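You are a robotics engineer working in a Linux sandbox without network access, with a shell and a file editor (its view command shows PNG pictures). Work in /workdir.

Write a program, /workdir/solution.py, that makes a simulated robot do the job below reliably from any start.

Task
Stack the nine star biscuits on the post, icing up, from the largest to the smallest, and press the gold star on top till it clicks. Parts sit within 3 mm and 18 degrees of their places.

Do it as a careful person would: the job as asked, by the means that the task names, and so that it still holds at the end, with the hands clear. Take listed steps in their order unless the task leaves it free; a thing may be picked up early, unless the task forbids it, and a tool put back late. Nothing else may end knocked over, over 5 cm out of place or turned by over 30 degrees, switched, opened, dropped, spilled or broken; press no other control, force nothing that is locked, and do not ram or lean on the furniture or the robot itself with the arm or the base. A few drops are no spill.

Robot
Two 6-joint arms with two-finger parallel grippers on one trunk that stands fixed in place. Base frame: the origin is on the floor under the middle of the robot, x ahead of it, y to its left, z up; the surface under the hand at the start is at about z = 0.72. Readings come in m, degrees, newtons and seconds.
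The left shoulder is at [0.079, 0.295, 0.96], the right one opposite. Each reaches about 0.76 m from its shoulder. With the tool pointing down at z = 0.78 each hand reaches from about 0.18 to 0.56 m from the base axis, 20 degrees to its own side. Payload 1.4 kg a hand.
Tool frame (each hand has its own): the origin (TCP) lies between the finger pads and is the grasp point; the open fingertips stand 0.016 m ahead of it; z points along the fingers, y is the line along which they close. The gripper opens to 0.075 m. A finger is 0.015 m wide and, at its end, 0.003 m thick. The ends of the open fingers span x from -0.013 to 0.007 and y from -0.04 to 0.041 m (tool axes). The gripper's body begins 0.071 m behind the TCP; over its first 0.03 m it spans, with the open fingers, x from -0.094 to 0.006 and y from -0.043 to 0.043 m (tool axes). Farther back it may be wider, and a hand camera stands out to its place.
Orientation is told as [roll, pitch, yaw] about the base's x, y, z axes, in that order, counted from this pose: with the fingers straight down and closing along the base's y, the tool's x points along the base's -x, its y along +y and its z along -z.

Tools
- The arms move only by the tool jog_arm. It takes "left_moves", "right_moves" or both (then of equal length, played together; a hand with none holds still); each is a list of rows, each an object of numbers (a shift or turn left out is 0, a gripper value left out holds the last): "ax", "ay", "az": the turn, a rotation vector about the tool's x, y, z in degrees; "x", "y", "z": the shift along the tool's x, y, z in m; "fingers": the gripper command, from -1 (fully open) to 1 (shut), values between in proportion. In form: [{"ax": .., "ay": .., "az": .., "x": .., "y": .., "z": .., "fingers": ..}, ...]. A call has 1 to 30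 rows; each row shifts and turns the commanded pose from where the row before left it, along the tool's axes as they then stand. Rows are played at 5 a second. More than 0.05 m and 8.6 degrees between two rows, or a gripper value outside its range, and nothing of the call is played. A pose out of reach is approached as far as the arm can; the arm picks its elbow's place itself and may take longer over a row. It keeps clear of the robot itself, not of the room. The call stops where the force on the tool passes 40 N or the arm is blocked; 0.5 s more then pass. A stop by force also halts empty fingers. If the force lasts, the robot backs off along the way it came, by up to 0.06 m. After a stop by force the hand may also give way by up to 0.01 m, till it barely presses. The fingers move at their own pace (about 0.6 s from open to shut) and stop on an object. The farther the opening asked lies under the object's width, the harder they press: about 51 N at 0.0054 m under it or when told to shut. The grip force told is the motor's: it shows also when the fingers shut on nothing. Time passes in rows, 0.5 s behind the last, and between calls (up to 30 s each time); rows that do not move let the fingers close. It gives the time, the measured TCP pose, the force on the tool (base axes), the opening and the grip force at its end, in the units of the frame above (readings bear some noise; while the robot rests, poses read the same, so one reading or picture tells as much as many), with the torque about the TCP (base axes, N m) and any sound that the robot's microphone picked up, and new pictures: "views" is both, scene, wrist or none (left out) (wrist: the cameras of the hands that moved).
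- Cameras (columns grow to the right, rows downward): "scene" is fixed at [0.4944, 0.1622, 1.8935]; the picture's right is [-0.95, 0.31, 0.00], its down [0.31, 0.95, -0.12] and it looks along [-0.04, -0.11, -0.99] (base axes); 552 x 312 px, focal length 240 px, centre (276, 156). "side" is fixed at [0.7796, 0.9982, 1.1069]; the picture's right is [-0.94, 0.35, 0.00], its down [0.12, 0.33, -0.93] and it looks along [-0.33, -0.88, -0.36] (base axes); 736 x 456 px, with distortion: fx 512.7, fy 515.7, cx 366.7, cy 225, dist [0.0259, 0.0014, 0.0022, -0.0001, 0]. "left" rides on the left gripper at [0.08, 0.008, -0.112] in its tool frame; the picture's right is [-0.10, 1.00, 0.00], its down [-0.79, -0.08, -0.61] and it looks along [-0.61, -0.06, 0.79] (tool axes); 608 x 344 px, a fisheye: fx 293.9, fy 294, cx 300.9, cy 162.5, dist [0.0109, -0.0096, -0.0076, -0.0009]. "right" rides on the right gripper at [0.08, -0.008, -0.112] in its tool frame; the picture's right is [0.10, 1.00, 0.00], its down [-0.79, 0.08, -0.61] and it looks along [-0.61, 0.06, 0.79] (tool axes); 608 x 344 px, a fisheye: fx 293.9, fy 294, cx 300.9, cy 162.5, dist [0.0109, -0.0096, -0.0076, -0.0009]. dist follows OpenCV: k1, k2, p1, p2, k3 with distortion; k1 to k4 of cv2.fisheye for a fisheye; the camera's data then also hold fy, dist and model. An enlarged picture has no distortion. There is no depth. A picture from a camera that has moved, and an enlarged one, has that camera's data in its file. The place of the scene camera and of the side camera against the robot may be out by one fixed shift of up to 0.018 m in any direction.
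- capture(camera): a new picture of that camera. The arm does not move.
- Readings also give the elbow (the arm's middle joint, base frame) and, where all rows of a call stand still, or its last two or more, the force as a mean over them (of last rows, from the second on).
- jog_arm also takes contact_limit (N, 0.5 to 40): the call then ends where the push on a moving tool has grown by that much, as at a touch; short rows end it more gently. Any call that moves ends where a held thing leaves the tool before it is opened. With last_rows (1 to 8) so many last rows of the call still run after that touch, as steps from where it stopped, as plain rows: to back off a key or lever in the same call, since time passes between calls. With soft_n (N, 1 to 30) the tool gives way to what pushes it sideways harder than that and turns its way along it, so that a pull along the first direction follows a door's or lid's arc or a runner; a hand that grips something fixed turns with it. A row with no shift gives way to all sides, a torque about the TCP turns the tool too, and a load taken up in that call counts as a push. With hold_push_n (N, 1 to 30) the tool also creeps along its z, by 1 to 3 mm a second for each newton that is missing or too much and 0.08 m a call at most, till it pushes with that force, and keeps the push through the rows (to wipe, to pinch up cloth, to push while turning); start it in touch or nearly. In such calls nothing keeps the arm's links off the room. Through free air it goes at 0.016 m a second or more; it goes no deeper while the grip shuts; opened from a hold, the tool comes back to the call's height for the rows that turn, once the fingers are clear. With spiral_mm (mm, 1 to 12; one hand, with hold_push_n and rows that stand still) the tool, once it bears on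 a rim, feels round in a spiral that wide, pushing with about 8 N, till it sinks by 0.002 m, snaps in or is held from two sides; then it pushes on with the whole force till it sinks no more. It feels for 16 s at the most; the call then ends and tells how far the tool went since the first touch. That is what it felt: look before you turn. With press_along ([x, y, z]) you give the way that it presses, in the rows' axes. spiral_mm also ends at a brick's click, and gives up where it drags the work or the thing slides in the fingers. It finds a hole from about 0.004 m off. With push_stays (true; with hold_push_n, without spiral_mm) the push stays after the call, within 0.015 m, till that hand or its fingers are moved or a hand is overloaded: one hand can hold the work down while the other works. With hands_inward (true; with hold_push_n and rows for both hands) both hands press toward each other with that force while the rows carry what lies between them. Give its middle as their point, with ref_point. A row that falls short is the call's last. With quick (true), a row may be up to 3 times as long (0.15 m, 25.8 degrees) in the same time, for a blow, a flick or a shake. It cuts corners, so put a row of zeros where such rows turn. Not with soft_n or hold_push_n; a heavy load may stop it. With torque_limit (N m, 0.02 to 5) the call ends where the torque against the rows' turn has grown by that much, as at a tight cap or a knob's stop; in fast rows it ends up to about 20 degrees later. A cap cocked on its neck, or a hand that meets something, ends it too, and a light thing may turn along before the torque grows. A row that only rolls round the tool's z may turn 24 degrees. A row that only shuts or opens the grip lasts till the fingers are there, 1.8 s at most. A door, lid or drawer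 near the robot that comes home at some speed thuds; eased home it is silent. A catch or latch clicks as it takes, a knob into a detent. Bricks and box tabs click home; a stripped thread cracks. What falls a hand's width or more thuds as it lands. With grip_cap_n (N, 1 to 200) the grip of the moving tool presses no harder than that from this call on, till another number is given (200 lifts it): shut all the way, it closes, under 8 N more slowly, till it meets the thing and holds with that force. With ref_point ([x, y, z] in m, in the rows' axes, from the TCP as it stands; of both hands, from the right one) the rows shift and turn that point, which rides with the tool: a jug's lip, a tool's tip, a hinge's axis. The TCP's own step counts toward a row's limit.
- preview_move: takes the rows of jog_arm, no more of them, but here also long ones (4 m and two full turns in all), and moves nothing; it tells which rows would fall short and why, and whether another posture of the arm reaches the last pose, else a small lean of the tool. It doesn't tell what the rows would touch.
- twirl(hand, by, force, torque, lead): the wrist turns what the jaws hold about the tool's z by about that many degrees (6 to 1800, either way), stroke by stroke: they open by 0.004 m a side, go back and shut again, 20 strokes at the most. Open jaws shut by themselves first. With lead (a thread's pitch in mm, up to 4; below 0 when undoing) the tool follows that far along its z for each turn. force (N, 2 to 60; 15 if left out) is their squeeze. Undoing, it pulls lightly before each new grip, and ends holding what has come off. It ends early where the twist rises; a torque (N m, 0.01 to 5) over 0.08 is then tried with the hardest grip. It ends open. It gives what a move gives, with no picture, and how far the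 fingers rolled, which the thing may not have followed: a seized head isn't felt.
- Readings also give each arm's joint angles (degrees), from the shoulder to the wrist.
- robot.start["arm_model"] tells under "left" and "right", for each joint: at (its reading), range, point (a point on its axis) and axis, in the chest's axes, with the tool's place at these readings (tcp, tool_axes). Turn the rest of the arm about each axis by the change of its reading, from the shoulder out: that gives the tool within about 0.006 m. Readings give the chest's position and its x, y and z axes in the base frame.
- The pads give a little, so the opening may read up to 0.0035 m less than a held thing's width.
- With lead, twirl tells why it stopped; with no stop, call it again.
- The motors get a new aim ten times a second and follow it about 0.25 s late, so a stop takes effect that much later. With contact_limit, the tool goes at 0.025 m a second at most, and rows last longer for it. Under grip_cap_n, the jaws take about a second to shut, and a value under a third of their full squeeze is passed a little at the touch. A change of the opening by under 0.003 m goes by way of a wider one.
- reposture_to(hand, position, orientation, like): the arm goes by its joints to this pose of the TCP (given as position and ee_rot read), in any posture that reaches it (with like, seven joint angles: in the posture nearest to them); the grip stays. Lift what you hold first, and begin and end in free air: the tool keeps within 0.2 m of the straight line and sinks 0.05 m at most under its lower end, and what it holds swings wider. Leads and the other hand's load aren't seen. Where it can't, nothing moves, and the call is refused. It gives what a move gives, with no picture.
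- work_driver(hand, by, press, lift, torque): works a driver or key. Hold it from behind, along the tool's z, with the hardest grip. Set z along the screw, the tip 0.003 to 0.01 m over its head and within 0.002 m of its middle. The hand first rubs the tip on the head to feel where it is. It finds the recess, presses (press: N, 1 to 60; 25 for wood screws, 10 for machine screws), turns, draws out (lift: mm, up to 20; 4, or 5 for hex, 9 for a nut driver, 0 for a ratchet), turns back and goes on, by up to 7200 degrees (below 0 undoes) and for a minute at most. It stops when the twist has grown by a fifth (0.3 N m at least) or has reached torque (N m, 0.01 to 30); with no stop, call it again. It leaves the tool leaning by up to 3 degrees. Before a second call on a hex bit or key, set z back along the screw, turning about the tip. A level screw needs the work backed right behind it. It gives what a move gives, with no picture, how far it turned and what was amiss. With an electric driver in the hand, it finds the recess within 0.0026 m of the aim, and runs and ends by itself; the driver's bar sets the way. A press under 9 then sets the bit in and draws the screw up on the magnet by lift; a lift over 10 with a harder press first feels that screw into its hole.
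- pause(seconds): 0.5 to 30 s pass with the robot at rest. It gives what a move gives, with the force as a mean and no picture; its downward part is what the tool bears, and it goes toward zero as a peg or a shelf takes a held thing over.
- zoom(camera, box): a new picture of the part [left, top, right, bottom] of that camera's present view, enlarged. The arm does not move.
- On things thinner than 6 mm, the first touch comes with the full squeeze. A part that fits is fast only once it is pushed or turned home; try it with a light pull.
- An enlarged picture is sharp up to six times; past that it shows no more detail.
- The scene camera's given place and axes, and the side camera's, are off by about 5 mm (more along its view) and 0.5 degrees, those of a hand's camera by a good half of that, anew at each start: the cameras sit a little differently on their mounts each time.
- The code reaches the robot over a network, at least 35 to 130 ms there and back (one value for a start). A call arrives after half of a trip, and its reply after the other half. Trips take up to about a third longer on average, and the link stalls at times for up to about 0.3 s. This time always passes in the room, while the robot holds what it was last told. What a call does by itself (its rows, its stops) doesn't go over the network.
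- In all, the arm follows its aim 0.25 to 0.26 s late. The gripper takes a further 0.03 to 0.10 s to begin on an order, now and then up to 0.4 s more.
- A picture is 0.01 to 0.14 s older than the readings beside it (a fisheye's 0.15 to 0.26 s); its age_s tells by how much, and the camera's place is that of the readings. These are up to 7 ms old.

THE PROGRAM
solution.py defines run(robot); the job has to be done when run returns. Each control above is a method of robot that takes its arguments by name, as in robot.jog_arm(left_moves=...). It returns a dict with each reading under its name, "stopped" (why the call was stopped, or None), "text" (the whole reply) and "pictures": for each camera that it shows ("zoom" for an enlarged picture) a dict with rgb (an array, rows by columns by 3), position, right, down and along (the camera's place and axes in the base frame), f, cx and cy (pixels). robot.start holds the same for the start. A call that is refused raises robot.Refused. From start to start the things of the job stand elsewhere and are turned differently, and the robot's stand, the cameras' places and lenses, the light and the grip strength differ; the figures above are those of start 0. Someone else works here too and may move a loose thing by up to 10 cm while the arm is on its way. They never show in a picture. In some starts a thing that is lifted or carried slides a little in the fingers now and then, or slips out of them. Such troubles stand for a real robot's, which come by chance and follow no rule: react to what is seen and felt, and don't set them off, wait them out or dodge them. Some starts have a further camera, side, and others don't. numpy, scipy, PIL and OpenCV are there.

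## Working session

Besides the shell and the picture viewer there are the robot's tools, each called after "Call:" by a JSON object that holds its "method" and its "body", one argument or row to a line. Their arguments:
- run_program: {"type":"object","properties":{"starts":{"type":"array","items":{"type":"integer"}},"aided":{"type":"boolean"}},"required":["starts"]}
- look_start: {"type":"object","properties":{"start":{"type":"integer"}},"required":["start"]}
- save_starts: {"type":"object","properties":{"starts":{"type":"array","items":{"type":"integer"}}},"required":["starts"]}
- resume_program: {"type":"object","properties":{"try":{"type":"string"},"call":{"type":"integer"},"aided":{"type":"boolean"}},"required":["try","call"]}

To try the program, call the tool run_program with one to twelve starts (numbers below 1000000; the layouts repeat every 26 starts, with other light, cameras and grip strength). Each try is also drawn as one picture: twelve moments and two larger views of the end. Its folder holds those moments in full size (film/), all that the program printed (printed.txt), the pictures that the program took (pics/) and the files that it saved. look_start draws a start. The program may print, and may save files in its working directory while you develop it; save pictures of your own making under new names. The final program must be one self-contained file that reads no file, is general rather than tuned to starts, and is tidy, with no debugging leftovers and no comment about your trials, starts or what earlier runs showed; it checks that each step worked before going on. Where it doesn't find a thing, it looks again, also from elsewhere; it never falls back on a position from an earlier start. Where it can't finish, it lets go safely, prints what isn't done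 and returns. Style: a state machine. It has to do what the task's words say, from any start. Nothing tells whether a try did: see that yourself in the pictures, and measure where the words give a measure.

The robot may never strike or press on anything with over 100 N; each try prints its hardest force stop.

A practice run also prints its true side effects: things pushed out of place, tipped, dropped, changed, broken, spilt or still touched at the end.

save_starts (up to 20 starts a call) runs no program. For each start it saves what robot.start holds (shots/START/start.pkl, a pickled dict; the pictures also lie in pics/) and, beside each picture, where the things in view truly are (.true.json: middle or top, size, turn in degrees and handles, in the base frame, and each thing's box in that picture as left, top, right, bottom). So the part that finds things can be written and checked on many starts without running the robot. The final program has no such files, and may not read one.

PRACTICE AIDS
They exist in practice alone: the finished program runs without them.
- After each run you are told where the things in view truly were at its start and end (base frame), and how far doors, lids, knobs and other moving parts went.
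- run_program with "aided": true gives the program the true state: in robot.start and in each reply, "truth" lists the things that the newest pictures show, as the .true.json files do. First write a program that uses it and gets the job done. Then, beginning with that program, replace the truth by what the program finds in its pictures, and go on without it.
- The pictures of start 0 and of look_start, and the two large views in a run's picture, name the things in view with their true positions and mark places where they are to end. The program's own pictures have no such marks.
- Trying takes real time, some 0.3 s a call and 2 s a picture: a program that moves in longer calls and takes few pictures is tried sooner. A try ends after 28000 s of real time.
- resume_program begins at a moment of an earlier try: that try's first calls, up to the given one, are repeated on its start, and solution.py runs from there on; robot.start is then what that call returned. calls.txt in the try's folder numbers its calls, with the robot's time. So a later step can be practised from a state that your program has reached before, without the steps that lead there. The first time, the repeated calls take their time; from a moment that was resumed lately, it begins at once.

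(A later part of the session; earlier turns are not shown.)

View /tmp/m.png

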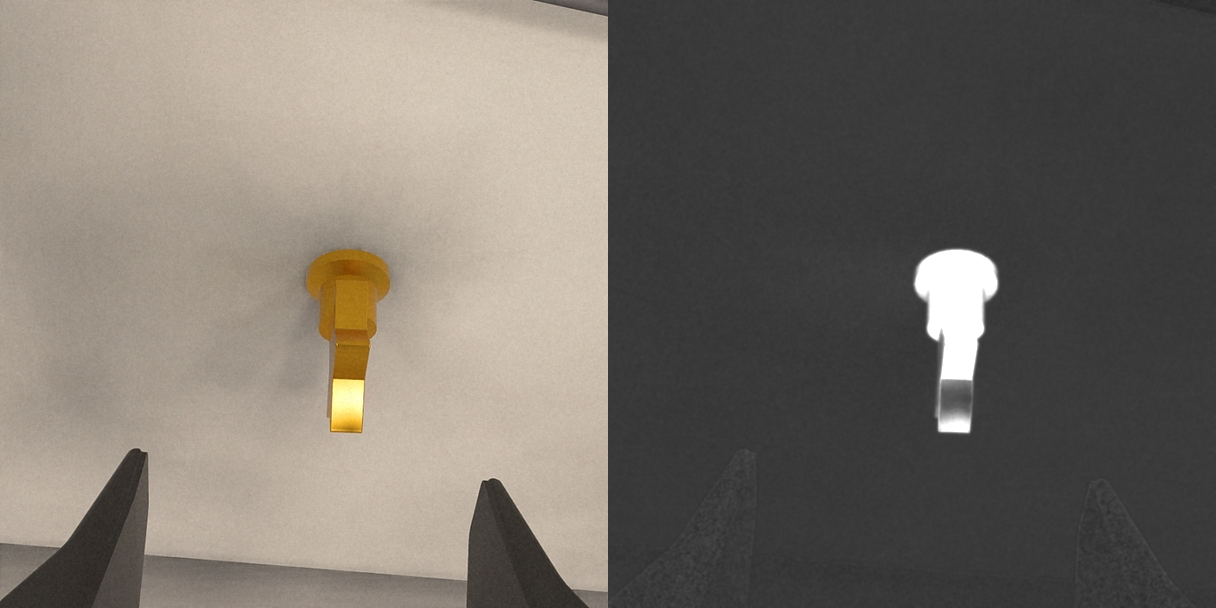

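View /tmp/m2.png

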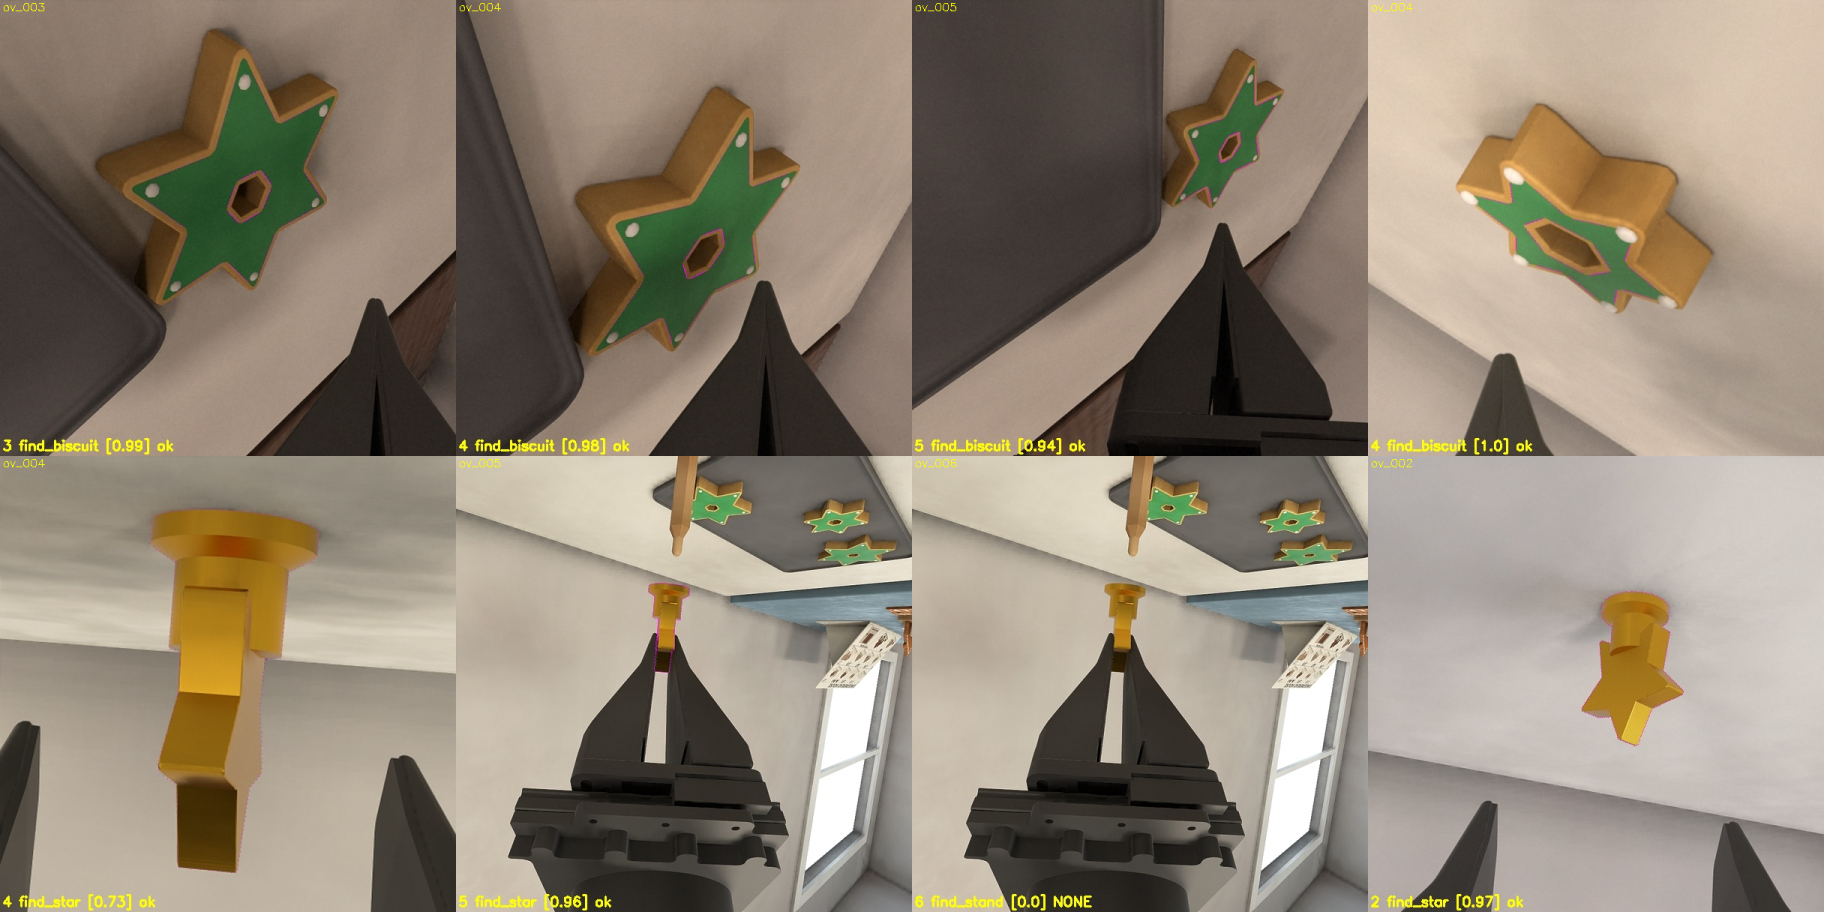

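```bash
cd /workdir && wc -l src/*.py dev/*.py && cat src/a_head.py src/b_parts.py src/c_vision.py
```

```text
   103 src/a_head.py
    82 src/b_parts.py
   255 src/c_vision.py
   260 src/d_arm.py
   150 src/e_see.py
    84 src/f_table.py
   123 src/g_grips.py
   324 src/h_job.py
    27 dev/base.py
    10 dev/cal.py
    14 dev/cal1.py
    47 dev/cal2.py
    51 dev/cal3.py
    20 dev/e1.py
    53 dev/e10.py
    40 dev/e11.py
    42 dev/e2.py
    54 dev/e3.py
    41 dev/e4.py
    41 dev/e5.py
    10 dev/e6.py
    49 dev/e7.py
    50 dev/e8.py
    47 dev/e9.py
    58 dev/geo1.py
    35 dev/kin.py
    54 dev/lib0.py
    15 dev/mont.py
     6 dev/showlog.py
    12 dev/summ.py
    71 dev/wrap.py
     8 dev/x1.py
    87 dev/x2.py
    11 dev/x3.py
    30 dev/x4.py
  2364 total
"""Stacks nine star biscuits on the hexagonal post and presses the gold star on top.

The overhead camera finds the parts. Every grasp and every fit is then guided by the hand's own
camera, which fits models of the parts to enlarged pictures, so that the errors of the arm's
readings drop out. `Job` is the state machine. Lengths are in metres, angles in degrees.
"""
import itertools
from collections import namedtuple

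import cv2
import numpy as np
from scipy import ndimage
from scipy.spatial.transform import Rotation

UP = np.array([0.0, 0.0, 1.0])
TOOL_DOWN = np.diag([-1.0, 1.0, -1.0])


# ---------------------------------------------------------------- geometry

def spin(vector):
    """The rotation matrix of a rotation vector given in degrees."""
    return cv2.Rodrigues(np.radians(np.asarray(vector, float)))[0]


def turn_of(matrix):
    """The rotation vector of a matrix, in degrees."""
    return np.degrees(Rotation.from_matrix(matrix).as_rotvec())


def heading(azimuth):
    return np.array([np.cos(np.radians(azimuth)), np.sin(np.radians(azimuth)), 0.0])


def azimuth_of(vector):
    return float(np.degrees(np.arctan2(vector[1], vector[0])))


def wrap(angle, period=360.0):
    return (angle + period / 2) % period - period / 2


def length(vector):
    return float(np.linalg.norm(vector))


def aligning(axis, other=UP):
    """The least rotation that brings an axis along another."""
    normal = np.cross(axis, other)
    return spin(normal / max(length(normal), 1e-12) * np.degrees(np.arctan2(length(normal), axis @ other)))


class Pose:
    """A rigid placement; `a @ b` chains two of them."""

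    def __init__(self, p=(0, 0, 0), rot=np.eye(3)):
        self.p, self.rot = np.array(p, float), np.array(rot, float)

    @staticmethod
    def flat(p, yaw=0.0):
        return Pose(p, spin(UP * yaw))

    def __matmul__(self, other):
        return Pose(self.rot @ other.p + self.p, self.rot @ other.rot)

    def __call__(self, points):
        return np.asarray(points) @ self.rot.T + self.p

    def inverse(self):
        return Pose(-self.rot.T @ self.p, self.rot.T)

    def shifted(self, shift):
        return Pose(self.p + shift, self.rot)

    def toward(self, other, part):
        return Pose(self.p + part * (other.p - self.p), spin(part * turn_of(other.rot @ self.rot.T)) @ self.rot)

    def angle_to(self, other):
        return length(turn_of(other.rot @ self.rot.T))

    @property
    def yaw(self):
        return azimuth_of((aligning(self.rot[:, 2]) @ self.rot)[:, 0])

    @property
    def tilt(self):
        return float(np.degrees(np.arccos(np.clip(self.rot[2, 2], -1, 1))))


def apart(one, other):
    """The level distance between two poses."""
    return length((one.p - other.p)[:2])


def ring(radius, z, count=24, start=0.0):
    angles = np.radians(start) + np.arange(count) * 2 * np.pi / count
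    return np.c_[radius * np.cos(angles), radius * np.sin(angles), np.full(count, z)]


def lathe(profile, count=24):
    """The corners of a convex body of revolution from (radius, height) pairs."""
    return np.vstack([ring(radius, z, count) for radius, z in profile])


# ---------------------------------------------------------------- the parts

TABLE = 0.72
RIM = 0.009
COUNT = 9
THICK = 0.012
ICING_HOLE = 0.0084


def tip_radius(rank):
    """From a biscuit's middle to its tips; rank 0 is the largest."""
    return 0.0579 - 0.00414 * rank


def icing_star(rank):
    """The icing's corners. A biscuit's frame lies in the middle of the icing with x toward a tip."""
    tips, notches = ring(0.05735 - 0.004155 * rank, 0.0, 6), ring(0.03075 - 0.002164 * rank, 0.0, 6, 30)
    return np.stack([tips, notches], axis=1).reshape(-1, 3)


def icing_edges(rank):
    """The straight edges of the icing, clear of the pearls."""
    tips, notches = icing_star(rank)[::2], icing_star(rank)[1::2]
    hole = ring(ICING_HOLE / np.cos(np.pi / 6), 0.0, 6, hole_turn(rank))
    clear = 0.15 + 0.035 * rank
    edges = []
    for i in range(6):
        for start, end, low, high in ((tips[i], notches[i], clear, 0.92), (notches[i - 1], tips[i], 0.08, 1 - clear),
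                                      (hole[i], hole[i - 1], 0.12, 0.88)):
            edges.append((start + low * (end - start), start + high * (end - start)))
    return edges


def hole_turn(rank):
    """The hole's corners point at tips and at notches by turns."""
    return 30.0 * (rank % 2)


def biscuit_shape(rank):
    """A biscuit's six points, each a convex piece."""
    radius = tip_radius(rank)
    notch = (0.56 * radius + 0.001) * heading(30)
    point = np.array([(0, 0), notch[:2], (radius - 0.0005, 0.0013), (radius - 0.0005, -0.0013), notch[:2] * (1, -1)])
    piece = np.vstack([np.c_[point, np.full(5, z)] for z in (0.0, -THICK)])
    return [Pose.flat((0, 0, 0), 60 * i)(piece) for i in range(6)]


# The stand's frame lies on the table with x toward a corner of the post.
BASE_RADIUS, BASE_TOP, POST_RADIUS, POST_SHOULDER, POST_TOP = 0.056, 0.0165, 0.0069, 0.1232, 0.14
BASE_SHAPE = [lathe([(BASE_RADIUS, 0.002), (BASE_RADIUS, 0.0124), (0.0546, 0.0156), (0.0514, 0.017)], 64)]


def post_shape(foot):
    """The part of the post above a height: shaft with taper, and pin."""
    return [np.vstack([ring(POST_RADIUS, min(foot, POST_SHOULDER), 6), ring(POST_RADIUS, POST_SHOULDER, 6), ring(0.0032, 0.13, 6)]),
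            lathe([(0.0032, 0.13), (0.0032, 0.138), (0.002, POST_TOP)], 16)]


def stack_top(count):
    """The height over the table of the stack with so many biscuits on it."""
    return BASE_TOP + count * THICK


def seat(rank):
    """A biscuit's place in the stand's frame."""
    return Pose.flat(UP * stack_top(rank + 1), -hole_turn(rank))


# The gold star's frame lies under its socket with x along the plate.
STAR_MIDDLE, STAR_HEIGHT, STAR_THICK, STAR_SEAT = 0.0258, 0.0456, 0.008, 0.128


def gold_star_shape():
    pieces = [lathe([(0.011, 0.0), (0.011, 0.0031), (0.0075, 0.0051)], 32), lathe([(0.0075, 0.001), (0.0075, 0.0164)])]
    point = np.array([(0, 0), (0.0062, 0.0086), (0.0006, 0.0198), (-0.0006, 0.0198), (-0.0062, 0.0086)])
    piece = np.vstack([np.c_[point[:, 0], np.full(5, y), point[:, 1]] for y in (-STAR_THICK / 2, STAR_THICK / 2)])
    return pieces + [Pose(UP * STAR_MIDDLE, spin((0, 72 * i, 0)))(piece) for i in range(5)]


STAR_SHAPE = gold_star_shape()


# ---------------------------------------------------------------- pictures

class View:
    """A picture with its camera; `pose` has the axes right, down and along."""

    def __init__(self, picture, pose=None):
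        self.rgb = picture["rgb"]
        self.pose = pose or Pose(picture["position"], Rotation.from_matrix(
            np.column_stack([picture[axis] for axis in ("right", "down", "along")])).as_matrix())
        self.f, self.centre = picture["f"], np.array([picture["cx"], picture["cy"]])
        self.fisheye = picture["dist"] if picture.get("model") == "fisheye" else None
        self.size = np.array(self.rgb.shape[1::-1])
        self._colours = None

    def project(self, points):
        local = (np.atleast_2d(points) - self.pose.p) @ self.pose.rot
        if self.fisheye is None:
            return local[:, :2] / np.maximum(local[:, 2:], 1e-3) * self.f + self.centre
        off = np.maximum(np.hypot(local[:, 0], local[:, 1]), 1e-9)
        angle = np.arctan2(off, local[:, 2])
        bent = angle * np.polyval([*self.fisheye[::-1], 1.0], np.minimum(angle, 1.2) ** 2)
        return local[:, :2] * (bent / off)[:, None] * self.f + self.centre

    def rays(self, pixels):
        """Directions through pixels of a picture without distortion."""
        pixels = np.atleast_2d(pixels)
        return np.c_[(pixels - self.centre) / self.f, np.ones(len(pixels))] @ self.pose.rot.T

    def on_level(self, pixels, z):
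        rays = self.rays(pixels)
        return self.pose.p + rays * ((z - self.pose.p[2]) / np.minimum(rays[:, 2:], -1e-3))

    def box(self, middle, halves):
        """The box within the picture that is nearest to the one asked for."""
        halves = np.minimum(halves, self.size / 2).astype(int)
        middle = np.clip(np.round(middle), halves, self.size - halves).astype(int)
        return np.r_[middle - halves, middle + halves].tolist()

    def contains(self, pixels, margin=0):
        return np.all((pixels >= margin) & (pixels <= self.size - margin), axis=-1)

    @property
    def colours(self):
        if self._colours is None:
            self._colours = Colours(self.rgb)
        return self._colours


class Colours:
    """Maps of a picture that are above zero where a material shows, whatever the light's tint."""

    def __init__(self, rgb):
        self.smooth = cv2.GaussianBlur(rgb.astype(np.float32), (0, 0), 0.8)
        logs = np.log(self.smooth + 8)
        red, blue = logs[..., 0] - logs[..., 1], logs[..., 2] - logs[..., 1]
        self.light = self.smooth.mean(axis=2)
        grey = (np.abs(red - 0.05) < 0.2) & (np.abs(blue + 0.05) < 0.22) & (self.light > 50)
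        if grey.mean() > 0.03:
            red, blue = red - np.median(red[grey]), blue - np.median(blue[grey])
        self.red_ratio, self.blue_ratio = red, blue
        self.green = -0.22 - red
        self.red = np.minimum(red + blue - 0.1, red - 0.12)
        self.baked = np.minimum(np.minimum(red - blue - 0.3, 0.25 * red - blue - 0.2), np.minimum(2 * red, -2 * blue - 0.2))
        self.gold = np.minimum(red - blue - 0.35, 3 * red)
        self.tinted = -0.2 - blue


def sample(image, pixels):
    """Bilinear values of an image at an array (rows, columns, 2) of pixel places."""
    pixels = (pixels - 0.5).astype(np.float32)
    return cv2.remap(image, pixels[..., 0], pixels[..., 1], cv2.INTER_LINEAR, borderMode=cv2.BORDER_REPLICATE)


def blobs(mask, least):
    """The pixel places of each connected patch of at least so many pixels."""
    labels, _ = ndimage.label(mask)
    for number, box in enumerate(ndimage.find_objects(labels), 1):
        rows, columns = np.nonzero(labels[box] == number)
        if len(rows) >= least:
            yield np.c_[columns + box[1].start, rows + box[0].start] + 0.5


# ---------------------------------------------------------------- fitting models to pictures

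def hulls_of(view, pose, pieces):
    """Each convex piece's outline in the picture: its corners and their pixels."""
    outlines = []
    for corners in pieces:
        pixels = view.project(pose(corners))
        order = cv2.convexHull(pixels.astype(np.float32), returnPoints=False)[:, 0]
        outlines.append((corners[order], pixels[order]))
    return outlines


def normals_of(steps):
    return np.c_[steps[:, 1], -steps[:, 0]] / np.maximum(np.hypot(steps[:, 0], steps[:, 1]), 1e-9)[:, None]


def covered(pixels, hulls, margin):
    """Which pixels lie in one of the convex outlines, each grown by a margin."""
    inside = np.zeros(len(pixels), bool)
    for _, corners in hulls:
        normals = normals_of(np.roll(corners, -1, axis=0) - corners)
        inside |= (pixels @ normals.T - (corners * normals).sum(axis=1)).max(axis=1) < margin
    return inside


def silhouette(pieces, count=400):
    """The outline of a body made of convex pieces, as `fit` takes it."""
    def outline(view, pose):
        hulls = hulls_of(view, pose, pieces)
        steps = [np.roll(pixels, -1, axis=0) - pixels for _, pixels in hulls]
        pitch = max(2.0, sum(np.hypot(*step.T).sum() for step in steps) / count / 1.5)
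        points, normals = [], []
        for index, ((corners, _), step) in enumerate(zip(hulls, steps)):
            run = np.r_[0, np.cumsum(np.hypot(*step.T))]
            places = np.arange(pitch / 2, run[-1], pitch)
            edge = np.searchsorted(run, places) - 1
            part = ((places - run[edge]) / (run[edge + 1] - run[edge]))[:, None]
            on_edge = corners[edge] * (1 - part) + np.roll(corners, -1, axis=0)[edge] * part
            normal = normals_of(step[edge])
            free = ~covered(view.project(pose(on_edge)) + 2 * normal, hulls[:index] + hulls[index + 1:], 0.5)
            points.append(on_edge[free])
            normals.append(normal[free])
        return np.vstack(points), np.vstack(normals)
    return outline


def flat_outline(edges, per_edge=20):
    """The outline of straight edges (start, end) of a face that lies to their left, seen from above."""
    part = np.linspace(0, 1, per_edge)[None, :, None]
    starts, ends = np.array(edges)[:, :1], np.array(edges)[:, 1:]
    points = (starts * (1 - part) + ends * part).reshape(-1, 3)
    ahead = points + np.repeat(ends[:, 0] - starts[:, 0], per_edge, axis=0) * 0.01

    def outline(view, pose):
        return points, normals_of(view.project(pose(points)) - view.project(pose(ahead)))
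    return outline


def edge_offsets(field, pixels, normals, reach):
    """How far out along each normal the nearest fall of the field through zero lies (nan: none)."""
    places = np.arange(-reach - 4, reach + 4.1, 0.5)
    values = sample(field, pixels[:, None] + places[None, :, None] * normals[:, None])
    falls = (values[:, :-1] > 0) & (values[:, 1:] <= 0) & (np.abs(places[:-1]) <= reach)
    nearest = np.where(falls, np.abs(places[:-1] + 0.25), np.inf).argmin(axis=1)
    rows = np.arange(len(pixels))
    high, low = values[rows, nearest], values[rows, nearest + 1]
    offsets = places[nearest] + 0.5 * high / np.maximum(high - low, 1e-6)
    return np.where(falls[rows, nearest], offsets, np.nan)


def sharpened(view, pixels, normals, offsets):
    """Moves the offsets to where the colour is half way between the two sides."""
    places = np.arange(-2.5, 2.6, 0.5)
    known = np.nan_to_num(offsets)
    colours = sample(view.colours.smooth, pixels[:, None] + (known[:, None] + places)[..., None] * normals[:, None])
    change = colours[:, -1] - colours[:, 0]
    slope = np.maximum((np.diff(colours, axis=1) * change[:, None]).sum(axis=2), 0) ** 2
    return offsets + slope @ (places[:-1] + 0.25) / np.maximum(slope.sum(axis=1), 1e-9)


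class Fit:
    """A fitted pose; for each part, the count of outline points that met an edge and their share of those in view."""

    def __init__(self, pose, points=(0,), shares=(0.0,)):
        self.pose, self.points, self.shares = pose, points, shares

    def holds(self, share, points):
        return self.shares[0] >= share and self.points[0] >= points


def fit(view, parts, guess, sway, reaches, hidden=(), prior=None):
    """Fits a model's outlines to the edges in a picture.

    parts: (outline, field, slack); an outline may show wider or narrower by about slack pixels.
    sway: how far the pose may lie from the prior (the guess if none is given): three lengths,
    then three angles. reaches: how many pixels to search in each round. hidden: convex outlines
    of what stands in front.
    """
    pose, prior, widening = guess, prior or guess, np.zeros(len(parts))
    stiffness = 1 / np.r_[sway[:3], np.radians(sway[3:]), [slack for *_, slack in parts]] ** 2
    for reach in reaches:
        points, normals, targets, owners = [], [], [], []
        for index, (outline, field, _) in enumerate(parts):
            corners, normal = outline(view, pose)
            pixels = view.project(pose(corners)) + widening[index] * normal
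            seen = view.contains(pixels, 4) & ~covered(pixels, hidden, 4)
            if seen.any():
                corners, normal, pixels = corners[seen], normal[seen], pixels[seen]
                offsets = sharpened(view, pixels, normal, edge_offsets(field, pixels, normal, reach))
                points.append(corners)
                normals.append(normal)
                targets.append((pixels * normal).sum(axis=1) + offsets)
                owners.append(np.eye(len(parts))[np.full(len(corners), index)])
        if sum(np.isfinite(target).sum() for target in targets) < 12:
            return Fit(pose)
        in_view = np.vstack(owners).sum(axis=0)
        found = np.isfinite(np.concatenate(targets))
        points, normals, targets, owners = (np.concatenate(rows)[found] for rows in (points, normals, targets, owners))
        for width in np.maximum(0.5, reach * np.array([0.6, 0.35, 0.2, 0.12])):
            placed = pose(points)
            pixels = view.project(placed)
            errors = targets - owners @ widening - (pixels * normals).sum(axis=1)
            slopes = np.column_stack([((view.project(placed + 1e-5 * axis) - pixels) * normals).sum(axis=1) / 1e-5
                                      for axis in np.eye(3)])
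            slopes = np.c_[slopes, np.cross(placed - pose.p, slopes), owners]
            weights = 1 / (1 + (errors / width) ** 2) ** 2 / max(width, 1.0) ** 2
            strayed = np.r_[pose.p - prior.p, np.radians(turn_of(pose.rot @ prior.rot.T)), widening]
            step = np.linalg.solve(slopes.T @ (slopes * weights[:, None]) + np.diag(stiffness),
                                   slopes.T @ (errors * weights) - stiffness * strayed)
            pose, widening = Pose(pose.p + step[:3], spin(np.degrees(step[3:6])) @ pose.rot), widening + step[6:]
    met = owners[np.abs(errors) < 1.2].sum(axis=0)
    return Fit(pose, met, met / np.maximum(in_view, 1))


def scan(view, field, polygon, guess, reach, turns, hidden=()):
    """Slides and turns a level polygon about a guess; gives the pose where it covers the field best."""
    pitch = 0.001
    half = int(np.linalg.norm(polygon, axis=1).max() / pitch) + 5
    span = int(reach / pitch)
    x, y = np.meshgrid(*[np.arange(-half - span, half + span + 1) * pitch] * 2)
    pixels = view.project(guess.p + np.c_[x.ravel(), y.ravel(), np.zeros(x.size)])
    known = (view.contains(pixels) & ~covered(pixels, hidden, 0)).reshape(x.shape)
    level = (np.sign(sample(field, pixels.reshape(*x.shape, 2))) * known).astype(np.float32)
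    trials = []
    for turn in turns:
        inside = np.zeros((2 * half + 1,) * 2, np.float32)
        corners = Pose.flat((0, 0, 0), guess.yaw + turn)(polygon)[:, :2] / pitch + half
        cv2.fillPoly(inside, [np.round(corners * 16).astype(np.int32)], 1.0, shift=4)
        pattern = 2 * inside - cv2.dilate(inside, cv2.getStructuringElement(cv2.MORPH_ELLIPSE, (9, 9)))
        _, score, _, place = cv2.minMaxLoc(cv2.matchTemplate(level, pattern, cv2.TM_CCORR))
        trials.append((score, turn, place))
    _, turn, place = max(trials)
    return Pose.flat(guess.p + np.r_[np.array(place) - span, 0] * pitch, guess.yaw + turn)


def sweep(view, field, pieces, guess, reach):
    """Slides a body across the line of sight, at a few distances; gives the pose where it covers the field best."""
    shrink = 4
    span = int(view.f * reach / length(guess.p - view.pose.p) / shrink)
    level = cv2.resize(np.sign(field), None, fx=1 / shrink, fy=1 / shrink, interpolation=cv2.INTER_AREA)
    trials = []
    for scale in (0.8, 0.9, 1.0, 1.12, 1.25):
        pose = Pose(view.pose.p + scale * (guess.p - view.pose.p), guess.rot)
        inside = np.zeros_like(level)
        for _, corners in hulls_of(view, pose, pieces):
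            cv2.fillConvexPoly(inside, np.round(corners / shrink).astype(np.int32), 1.0)
        pattern = 2 * inside - cv2.dilate(inside, np.ones((9, 9)))
        _, score, _, place = cv2.minMaxLoc(cv2.matchTemplate(np.pad(level, span), pattern, cv2.TM_CCORR))
        ray = view.rays(view.project(pose.p) + shrink * (np.array(place) - span))[0]
        trials.append((score / (np.abs(pattern).sum() + 1), Pose(view.pose.p + ray * length(pose.p - view.pose.p) / length(ray), guess.rot)))
    return max(trials, key=lambda trial: trial[0])[1]
```

```bash
cd /workdir && cat src/d_arm.py src/e_see.py
```

```text
# ---------------------------------------------------------------- the arms

FULL_OPENING = 0.075
FINGERTIP = np.array([0.0068, 0.0, 0.016])
FINGERTIP_SPREAD = 0.0034
PAD = np.array([0.0, 0.0, 0.006])
TRAVEL_HEIGHT = 0.935
ELBOW_STOP, ELBOW_PLANNED, ELBOW_EASY = 17.5, 22, 30


class Trouble(Exception):
    """A step did not work."""


def hand_pose(fingertips, azimuth, lean, roll=0.0):
    """The tool's pose with its fingertips at a place, leaning forward from straight down and rolled about its fingers."""
    rot = spin(UP * azimuth) @ spin((0, -lean, 0)) @ TOOL_DOWN @ spin(UP * roll)
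    return Pose(fingertips - rot @ FINGERTIP, rot)


def finger_shape(opening):
    """The two fingers as convex pieces in the tool's frame."""
    blade = np.array([(0.007, 0, 0.016), (-0.004, 0, 0.016), (0.007, 0.003, 0.016), (-0.004, 0.003, 0.016),
                      (0.007, 0, -0.045), (-0.06, 0, -0.04), (0.007, 0.022, -0.045), (-0.06, 0.022, -0.04)])
    return [(blade + (0, opening / 2, 0)) * (1, sign, 1) for sign in (1, -1)]


class Chain:
    """An arm's joints, from the robot's own model of it."""

    def __init__(self, start, side):
        model = start["arm_model"][side]
        chest = Pose(start["chest position"], np.array(start["chest axes"]).T)
        self.used = [i for i, axis in enumerate(model["axis"]) if np.any(axis)]
        self.zero = np.array(model["at"])[self.used]
        self.low, self.high = np.array(model["range"])[self.used].T
        self.points = chest(np.array(model["point"])[self.used])
        axes = np.array(model["axis"])[self.used] @ chest.rot.T
        self.axes = axes / np.linalg.norm(axes, axis=1)[:, None]
        self.tool = chest @ Pose(model["tcp"], Rotation.from_matrix(np.array(model["tool_axes"]).T).as_matrix())
        self.shoulder = self.points[0]
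        upper, fore = self.points[2] - self.points[1], self.points[3] - self.points[2]
        self.straight = self.zero[2] - np.degrees(np.arctan2(np.cross(upper, fore) @ self.axes[2], upper @ fore))

    def forward(self, joints):
        """The tool's pose, and each joint's point and axis."""
        rot, shift, points, axes = np.eye(3), np.zeros(3), [], []
        for point, axis, angle in zip(self.points, self.axes, joints - self.zero):
            points.append(rot @ point + shift)
            axes.append(rot @ axis)
            rot = rot @ spin(axis * angle)
            shift = points[-1] - rot @ point
        return Pose(shift, rot) @ self.tool, np.array(points), np.array(axes)

    def solve(self, pose, joints=None, bend=ELBOW_PLANNED):
        """The joint angles that give a pose with the elbow up and at least so far bent, or None."""
        if joints is None:
            joints = np.array([0.0, 30.0, 90.0, 20.0, 90.0, 0.0])
            swing = azimuth_of(pose.p - self.shoulder) - azimuth_of(self.points[3] - self.shoulder)
            joints[0] = self.zero[0] + wrap(swing) * self.axes[0, 2]
        low = np.maximum(self.low + 2, [-180, -180, self.straight + bend, -180, 15, -180])
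        high = np.minimum(self.high - 2, [180, 180, 180, 180, 165, 180])
        for _ in range(25):
            now, points, axes = self.forward(joints)
            error = np.r_[pose.p - now.p, 0.2 * cv2.Rodrigues(pose.rot @ now.rot.T)[0][:, 0]]
            if np.abs(error).max() < 1e-4:
                return joints
            slopes = np.vstack([np.cross(axes, now.p - points).T, 0.2 * axes.T])
            step = np.degrees(np.linalg.solve(slopes.T @ slopes + 1e-5 * np.eye(6), slopes.T @ error))
            joints, last = np.clip(joints + step * min(1.0, 30 / np.abs(step).max()), low, high), joints
            if np.abs(joints - last).max() < 0.1 * min(np.abs(step).max(), 10):
                break
        return None

    def strain(self, joints):
        """A cost that grows as joints near their ends and the elbow straightens."""
        room = np.minimum(joints - self.low, self.high - joints)
        return float((np.maximum(0, 1 - room / 20) ** 2).sum() + max(0, (self.straight + 45 - joints[2]) / 25) ** 2
                     + ((joints[4] - 90) / 60) ** 2)


class Arm:
    """One arm. `pose` is the tool's pose as read, turned by the error that its camera last showed."""

    def __init__(self, robot, side):
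        self.robot, self.side = robot, side
        self.sign = 1 if side == "left" else -1
        self.chain = Chain(robot.start, side)
        self.skew, self.floor = np.eye(3), TABLE + 0.008
        self.heard, self.parked = "", False
        self.note(robot.start)
        self.aim = self.reading
        self.lens = robot.start["pictures"][side]
        self.mount = self.reading.inverse() @ View(self.lens).pose

    def note(self, reply):
        def value(name):
            return np.array(reply[f"{self.side}_{name}"], float)
        self.reading = Pose(value("position"), Rotation.from_euler("xyz", value("ee_rot"), degrees=True).as_matrix() @ TOOL_DOWN)
        self.joints = value("joint angles")[self.chain.used]
        self.force = value("mean force" if f"{self.side}_mean force" in reply else "wrist_force")
        self.opening = float(value("opening"))
        self.heard += str(reply.get("heard") or "")

    @property
    def pose(self):
        return Pose(self.reading.p, self.skew @ self.reading.rot)

    def as_read(self, pose):
        return Pose(pose.p, self.skew.T @ pose.rot)

    def bearing(self, pose):
        return azimuth_of(pose.p - self.chain.shoulder)

    def distance(self, pose):
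        return length((pose.p - self.chain.shoulder)[:2])

    def solve(self, pose, joints=None, bend=ELBOW_PLANNED):
        return self.chain.solve(self.as_read(pose), joints, bend)

    def drawn_in(self, aim):
        """An aim brought so near that the elbow stays off its stop, beyond which the hand would plunge."""
        if self.distance(aim) > 0.42:
            for shift in np.arange(0.0, 0.05, 0.0015):
                nearer = aim.shifted(-shift * heading(self.bearing(aim)))
                if self.chain.solve(nearer, bend=ELBOW_STOP) is not None:
                    return nearer
        return aim

    def play(self, rows, **options):
        """Plays rows; tells why they stopped, if they did."""
        self.parked = False
        for first in range(0, len(rows), 30):
            reply = self.robot.jog_arm(**{f"{self.side}_moves": rows[first:first + 30]}, **options)
            self.note(reply)
            if reply["stopped"]:
                self.aim = self.reading
                return reply["stopped"]
        return None

    def follow(self, aims, rest=1, **options):
        """Leads the commanded pose through poses that are given as they would be read."""
        rows = []
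        for aim in map(self.drawn_in, aims):
            start = self.aim
            count = int(max(length(aim.p - start.p) / 0.049, start.angle_to(aim) / 8.4)) + 1
            for index in range(1, count + 1):
                between = start.toward(aim, index / count)
                step = self.aim.inverse() @ between
                rows.append(dict(zip(("x", "y", "z", "ax", "ay", "az"), map(float, (*step.p, *turn_of(step.rot))))))
                self.aim = between
        return self.play(rows + [{} for _ in range(rest)], **options)

    def line(self, start, end, speed):
        """The rows' poses from one pose to another, swinging about the shoulder."""
        swings = [self.bearing(pose) for pose in (start, end)]
        first, last = (Pose.flat(self.chain.shoulder, swing).inverse() @ pose for swing, pose in zip(swings, (start, end)))
        swing = wrap(swings[1] - swings[0])
        way = np.hypot(length(last.p - first.p), np.radians(swing) * max(first.p[0], last.p[0]))
        count = int(max(way / speed, (first.angle_to(last) + abs(swing) / 2) / 40) * 5) + 1
        return [Pose.flat(self.chain.shoulder, swings[0] + swing * part) @ first.toward(last, part)
                for part in np.arange(1, count + 1) / count]

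    def with_lag(self, pose):
        """The command that would bring the tool to a pose if the arm lagged as it does now."""
        lag = self.aim.rot @ self.reading.rot.T
        return Pose(pose.p + self.aim.p - self.reading.p, lag @ self.as_read(pose).rot)

    def slide(self, goal, speed=0.1, rest=1, **options):
        """Goes straight to a pose near by; tells why it stopped, if it did."""
        return self.follow(self.line(self.aim, self.with_lag(goal), speed), rest, **options)

    def raised(self, pose):
        """A pose lifted to the travelling height, and drawn in or pushed out as far as the reach demands."""
        outward = heading(self.bearing(pose))
        for shift in (0.0, -0.02, -0.04, 0.02, -0.06, 0.04, -0.09):
            high = pose.shifted(UP * max(0.0, TRAVEL_HEIGHT - pose.p[2]) + shift * outward)
            if self.solve(high, bend=ELBOW_EASY) is not None:
                return high
        return pose.shifted(UP * max(0.0, TRAVEL_HEIGHT - pose.p[2]))

    def travel(self, goal, speed=0.22):
        """Goes to a pose above everything on the table, or straight if it is close."""
        if self.solve(goal) is None:
            raise Trouble(f"the {self.side} arm cannot reach there")
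        close = length((goal.p - self.pose.p)[:2]) < 0.04 and self.pose.angle_to(goal) < 20
        sag = UP * np.clip(self.aim.p[2] - self.reading.p[2], 0.003, 0.012)
        aims = [self.aim]
        for corner in [goal] if close else [self.raised(self.pose), self.raised(goal), goal]:
            corner = self.as_read(corner).shifted(sag)
            if length(corner.p - aims[-1].p) > 0.002 or corner.angle_to(aims[-1]) > 1:
                aims += self.line(aims[-1], corner, speed / 2 if close else speed)
        stopped = self.follow(aims[1:], 2)
        if stopped or length(self.pose.p - goal.p) > 0.04:
            self.aim = self.reading
            raise Trouble(f"the {self.side} arm did not get there: {stopped}")

    def reach(self, goal, speed, within, tries):
        """Slides to a pose and closes the gap that friction leaves, without bearing on anything hard; gives the gap."""
        stopped, start = self.slide(goal, speed), self.aim.p
        for _ in range(tries):
            aim = self.with_lag(goal)
            there = length(goal.p - self.reading.p) < within and self.pose.angle_to(goal) < 1.0
            if stopped or there or length(aim.p - start) > 0.025:
                break
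            stopped = self.follow([aim])
        return length(goal.p - self.reading.p)

    def set_opening(self, opening):
        self.play([{"fingers": float(np.clip(1 - 2 * opening / FULL_OPENING, -1, 1))}, {}])

    def park(self):
        """Goes out of the other arm's way and out of the overhead camera's view of the table."""
        if not self.parked:
            self.travel(hand_pose(np.array([0.10, 0.55 * self.sign, 0.97]), 80 * self.sign, 20))
            self.parked = True

    def look(self, point, radius):
        """An enlarged picture of a ball round a point, from the hand's camera."""
        camera = self.pose @ self.mount
        wide = View(self.lens, camera)
        half = np.clip(wide.f * np.arctan(radius / length(point - camera.p)), 45, wide.size.min() / 2)
        box = wide.box(wide.project(point)[0], half)
        return View(self.robot.zoom(camera=self.side, box=box)["pictures"]["zoom"], camera)

    def fingers_in(self, view):
        return hulls_of(view, self.pose, finger_shape(self.opening))

    def level_by(self, seen, height=0.0):
        """Takes a thing that stands level at a height over the table as the measure of the readings; gives its pose anew."""
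        in_tool = self.pose.inverse() @ seen
        self.skew = aligning(seen.rot[:, 2]) @ self.skew
        self.floor = (self.pose @ in_tool).p[2] - height
        return self.pose @ in_tool

    def calibrate(self):
        """Finds where the camera truly sits on the hand, from the fingertips in its picture."""
        view = self.look(self.pose(FINGERTIP), 0.06)
        light = view.colours.light
        rays = []
        for sign in (1, -1):
            expected = view.project(self.pose(FINGERTIP + (0, sign * (self.opening + FINGERTIP_SPREAD) / 2, 0)))[0]
            left, top = np.maximum(np.round(expected - 50).astype(int), 0)
            patch = light[top:top + 130, left:left + 100]
            dark, bright = np.percentile(patch[-25:], 5), np.median(patch[:15])
            finger = [blob for blob in blobs(patch < (dark + bright) / 2, 200) if blob[:, 1].max() > len(patch) - 1]
            if len(finger) != 1 or finger[0][:, 1].min() < 2 or bright < 1.8 * dark:
                return False
            highest = finger[0][:, 1].min()
            tip = finger[0][finger[0][:, 1] < highest + 3, 0].mean() + left, highest + top - 0.5
            rays.append(view.rays(tip)[0] @ self.pose.rot)
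        rays = [ray / ray[2] for ray in rays]
        depth = (self.opening + FINGERTIP_SPREAD) / (rays[0][1] - rays[1][1])
        place = FINGERTIP - depth * (rays[0] + rays[1]) / 2
        if length(place - self.mount.p) > 0.015:
            return False
        self.mount = Pose(place, self.mount.rot)
        return True



# ---------------------------------------------------------------- finding the parts

COARSE, FINE = (24, 16, 10, 6, 4, 3), (10, 6, 4, 3)
LOOSE = (0.02, 0.02, 0.02, 6, 6, 10)
SIXTHS = range(-30, 30, 6)
RISES = (0.0, 0.012, -0.012, 0.024, 0.034, -0.024)
WORK_AREA = np.array([(0.15, -0.67), (0.88, 0.67)])


def icing_part(view, rank, place=Pose()):
    return flat_outline([(place(start), place(end)) for start, end in icing_edges(rank)]), view.colours.green, 0.3


def best_of(fits):
    return max(fits, key=lambda result: result.shares[0] * min(result.points[0], 150))


def find_biscuit(view, rank, guess, reach, hidden):
    """The pose of the biscuit of a rank, icing up, within a reach of a guess; None if it isn't there."""
    parts = [icing_part(view, rank)]
    found = fit(view, parts, guess, LOOSE, COARSE, hidden)
    for rise in RISES:
        if reach and not found.holds(0.88, 150):
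            start = scan(view, view.colours.green, icing_star(rank), guess.shifted(UP * rise), reach, SIXTHS, hidden)
            found = best_of([found, fit(view, parts, start, LOOSE, COARSE, hidden)])
    near = length(found.pose.p - guess.p) < 1.5 * reach + 0.015
    return found.pose if near and found.holds(0.7, 100) else None


def find_stand(view, count, guess, reach, hidden):
    """The stand's pose from the post and the top of so many biscuits, whose hole gives the yaw."""
    top = Pose(UP * stack_top(count)) if count == 0 else seat(count - 1)
    post = (silhouette(post_shape(top.p[2]), 200), view.colours.baked, 2.0)
    if count == 0:
        main, polygon, turns = (silhouette(BASE_SHAPE), view.colours.red, 0.3), ring(BASE_RADIUS, 0.0, 48), [0]
    else:
        main, polygon, turns = icing_part(view, count - 1, top), icing_star(count - 1), SIXTHS

    def fit_from(start):
        sway = (*LOOSE[:5], 10 if count else 0.01)
        rough = fit(view, [main], start, sway, COARSE, hidden)
        return fit(view, [main, post], rough.pose, sway, (16, *FINE), hidden, start)

    found = fit_from(guess)
    for rise in RISES:
        if not found.holds(0.8, 150):
            start = scan(view, main[1], polygon, (guess @ top).shifted(UP * rise), reach, turns, hidden)
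            found = best_of([found, fit_from(start @ top.inverse())])
    return found.pose if found.holds(0.6, 100) and found.shares[1] > 0.4 else None


def find_pin(view, count, stand, hidden):
    """Corrects a good guess of the stand from the top of the post, which tells little of its distance."""
    top = Pose(UP * POST_TOP)
    pieces = [top.inverse()(piece) for piece in post_shape(max(stack_top(count) + 0.003, 0.09))]
    parts = [(silhouette(pieces, 300), view.colours.baked, 2.0)]
    guess = stand @ top
    starts = [guess.shifted(aside * view.pose.rot[:, 0]) for aside in (0.0, -0.006, 0.006, -0.012, 0.012)]
    fits = [fit(view, parts, start, (0.001, 0.001, 0.001, 0.5, 0.5, 10), COARSE, hidden) for start in starts]
    found = max(fits, key=lambda result: result.points[0] * result.shares[0])
    return found.pose @ top.inverse() if found.holds(0.55, 50) else None


def post_aside(view, count, stand, hidden):
    """How far the post's shaft shows to the side of where it is expected, as a shift; None if it doesn't show."""
    parts = [(silhouette(post_shape(max(stack_top(count) + 0.003, 0.07)), 300), view.colours.baked, 2.0)]
    side = np.cross(UP, heading(azimuth_of(stand.p - view.pose.p)))
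    fits = [fit(view, parts, stand.shifted(aside * side), (0.001, 0.001, 0.001, 0.05, 0.05, 10), COARSE, hidden)
            for aside in (0.0, -0.004, 0.004)]
    found = max(fits, key=lambda result: result.points[0])
    return side * (side @ (found.pose(UP * POST_TOP) - stand(UP * POST_TOP))) if found.holds(0.4, 20) else None


def post_yaw(view, stand, hidden):
    """The bare post's yaw, from its six-sided foot on the base."""
    foot = [np.vstack([ring(POST_RADIUS, BASE_TOP + z, 6) for z in (0.0, POST_SHOULDER - BASE_TOP)])]
    parts = [(silhouette(foot, 1500), view.colours.baked, 0.3)]
    fits = [fit(view, parts, stand @ Pose.flat((0, 0, 0), turn), (0.001, 0.001, 0.001, 0.2, 0.2, 15), COARSE, hidden)
            for turn in range(0, 60, 15)]
    found = max(fits, key=lambda result: result.points[0])
    return found.pose.yaw if found.holds(0.5, 40) else None


def find_star(view, guess, reach, hidden, turns=(0,), turn_sway=20):
    """The gold star's pose within a reach of a guess, turned by about one of the given angles."""
    gold = view.colours.gold
    guesses = [Pose(guess.p, spin(UP * turn) @ guess.rot) for turn in turns]
    starts = guesses + [sweep(view, gold, STAR_SHAPE, guess, reach) for guess in guesses if reach]
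    found = best_of(fit(view, [(silhouette(STAR_SHAPE), gold, 0.4)], start, (0.02, 0.02, 0.02, 3, 3, turn_sway), COARSE, hidden)
                    for start in starts)
    return found.pose if found.holds(0.55, 60) else None


class Patch:
    """A patch of a picture taken as lying level at a height: its middle, its area and how much of a
    six-pointed star it is."""

    def __init__(self, view, pixels, z):
        points = view.on_level(pixels, z)
        depths = (points - view.pose.p) @ view.pose.rot[:, 2]
        areas = depths ** 3 / (view.f ** 2 * abs(view.pose.p[2] - z))
        middle, self.area = np.average(points, axis=0, weights=areas), areas.sum()
        self.glow = float(np.percentile(view.colours.gold[tuple(pixels.astype(int).T[::-1])], 80))
        around = (points - middle)[:, :2] @ [1, 1j]
        sixfold = np.sum(areas * around ** 6 / (np.abs(around) ** 3 + 1e-12)) / np.sum(areas * np.abs(around) ** 3 + 1e-18)
        self.pose, self.starlike = Pose.flat(middle, np.degrees(np.angle(sixfold)) / 6), abs(sixfold)

    @property
    def rank(self):
        """The rank, as a fraction, of the biscuit whose icing is this large."""
        return (0.05735 - np.sqrt((self.area + 0.0004) / 1.61)) / 0.004155


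def work_area_in(view):
    columns, rows = np.meshgrid(*(np.arange(size) + 0.5 for size in view.size))
    places = view.on_level(np.c_[columns.ravel(), rows.ravel()], TABLE + THICK)[:, :2]
    return np.all((places > WORK_AREA[0]) & (places < WORK_AREA[1]), axis=1).reshape(rows.shape)


def base_in(view, near=None):
    """Where the stand's red base shows, if it does: bare, or else between the biscuits' points near a known place."""
    red = ndimage.binary_opening(work_area_in(view) & (view.colours.red > 0) & (view.colours.red_ratio > 0.5))
    patches = [view.on_level(pixels, TABLE + BASE_TOP)[:, :2] for pixels in blobs(red, 12)]
    if near is not None:
        patches = [points for points in patches if length(points.mean(axis=0) - near.p[:2]) < 0.17]
    largest = max(patches, key=len, default=None)
    if largest is None:
        return None
    together = np.vstack([points for points in patches if length(points.mean(axis=0) - largest.mean(axis=0)) < 0.11])
    middle, radius = cv2.minEnclosingCircle(together.astype(np.float32))
    return Pose((*middle, TABLE)) if 0.6 < radius / BASE_RADIUS < 1.4 else None


def spots_in(view):
    """The patches of a small picture that may be biscuits or the gold star, the strongest in colour first."""
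    spots = [(-view.colours.tinted[tuple(pixels.astype(int).T[::-1])].max(), index, Patch(view, pixels, TABLE + THICK))
             for index, pixels in enumerate(blobs(work_area_in(view) & (view.colours.tinted > 0), 5))]
    return [patch for *_, patch in sorted(spots) if patch.area < 0.03]


def parts_in(view):
    """What lies wholly in a sharp picture: biscuits' icing, and gold or baked things without icing."""
    inside = work_area_in(view)
    green, red, gold = (inside & (field > 0) for field in (view.colours.green, view.colours.red, view.colours.gold))
    icings = [Patch(view, pixels, TABLE + THICK + 0.002) for pixels in blobs(green, 60) if view.contains(pixels, 2).all()]
    bare = [Patch(view, pixels, TABLE + THICK + 0.006) for pixels in blobs(ndimage.binary_closing(gold | green | red), 40)
            if view.contains(pixels, 2).all() and (green | red)[tuple(pixels.astype(int).T[::-1])].mean() < 0.1]
    return [patch for patch in icings if -1.5 < patch.rank < COUNT + 1], bare
```

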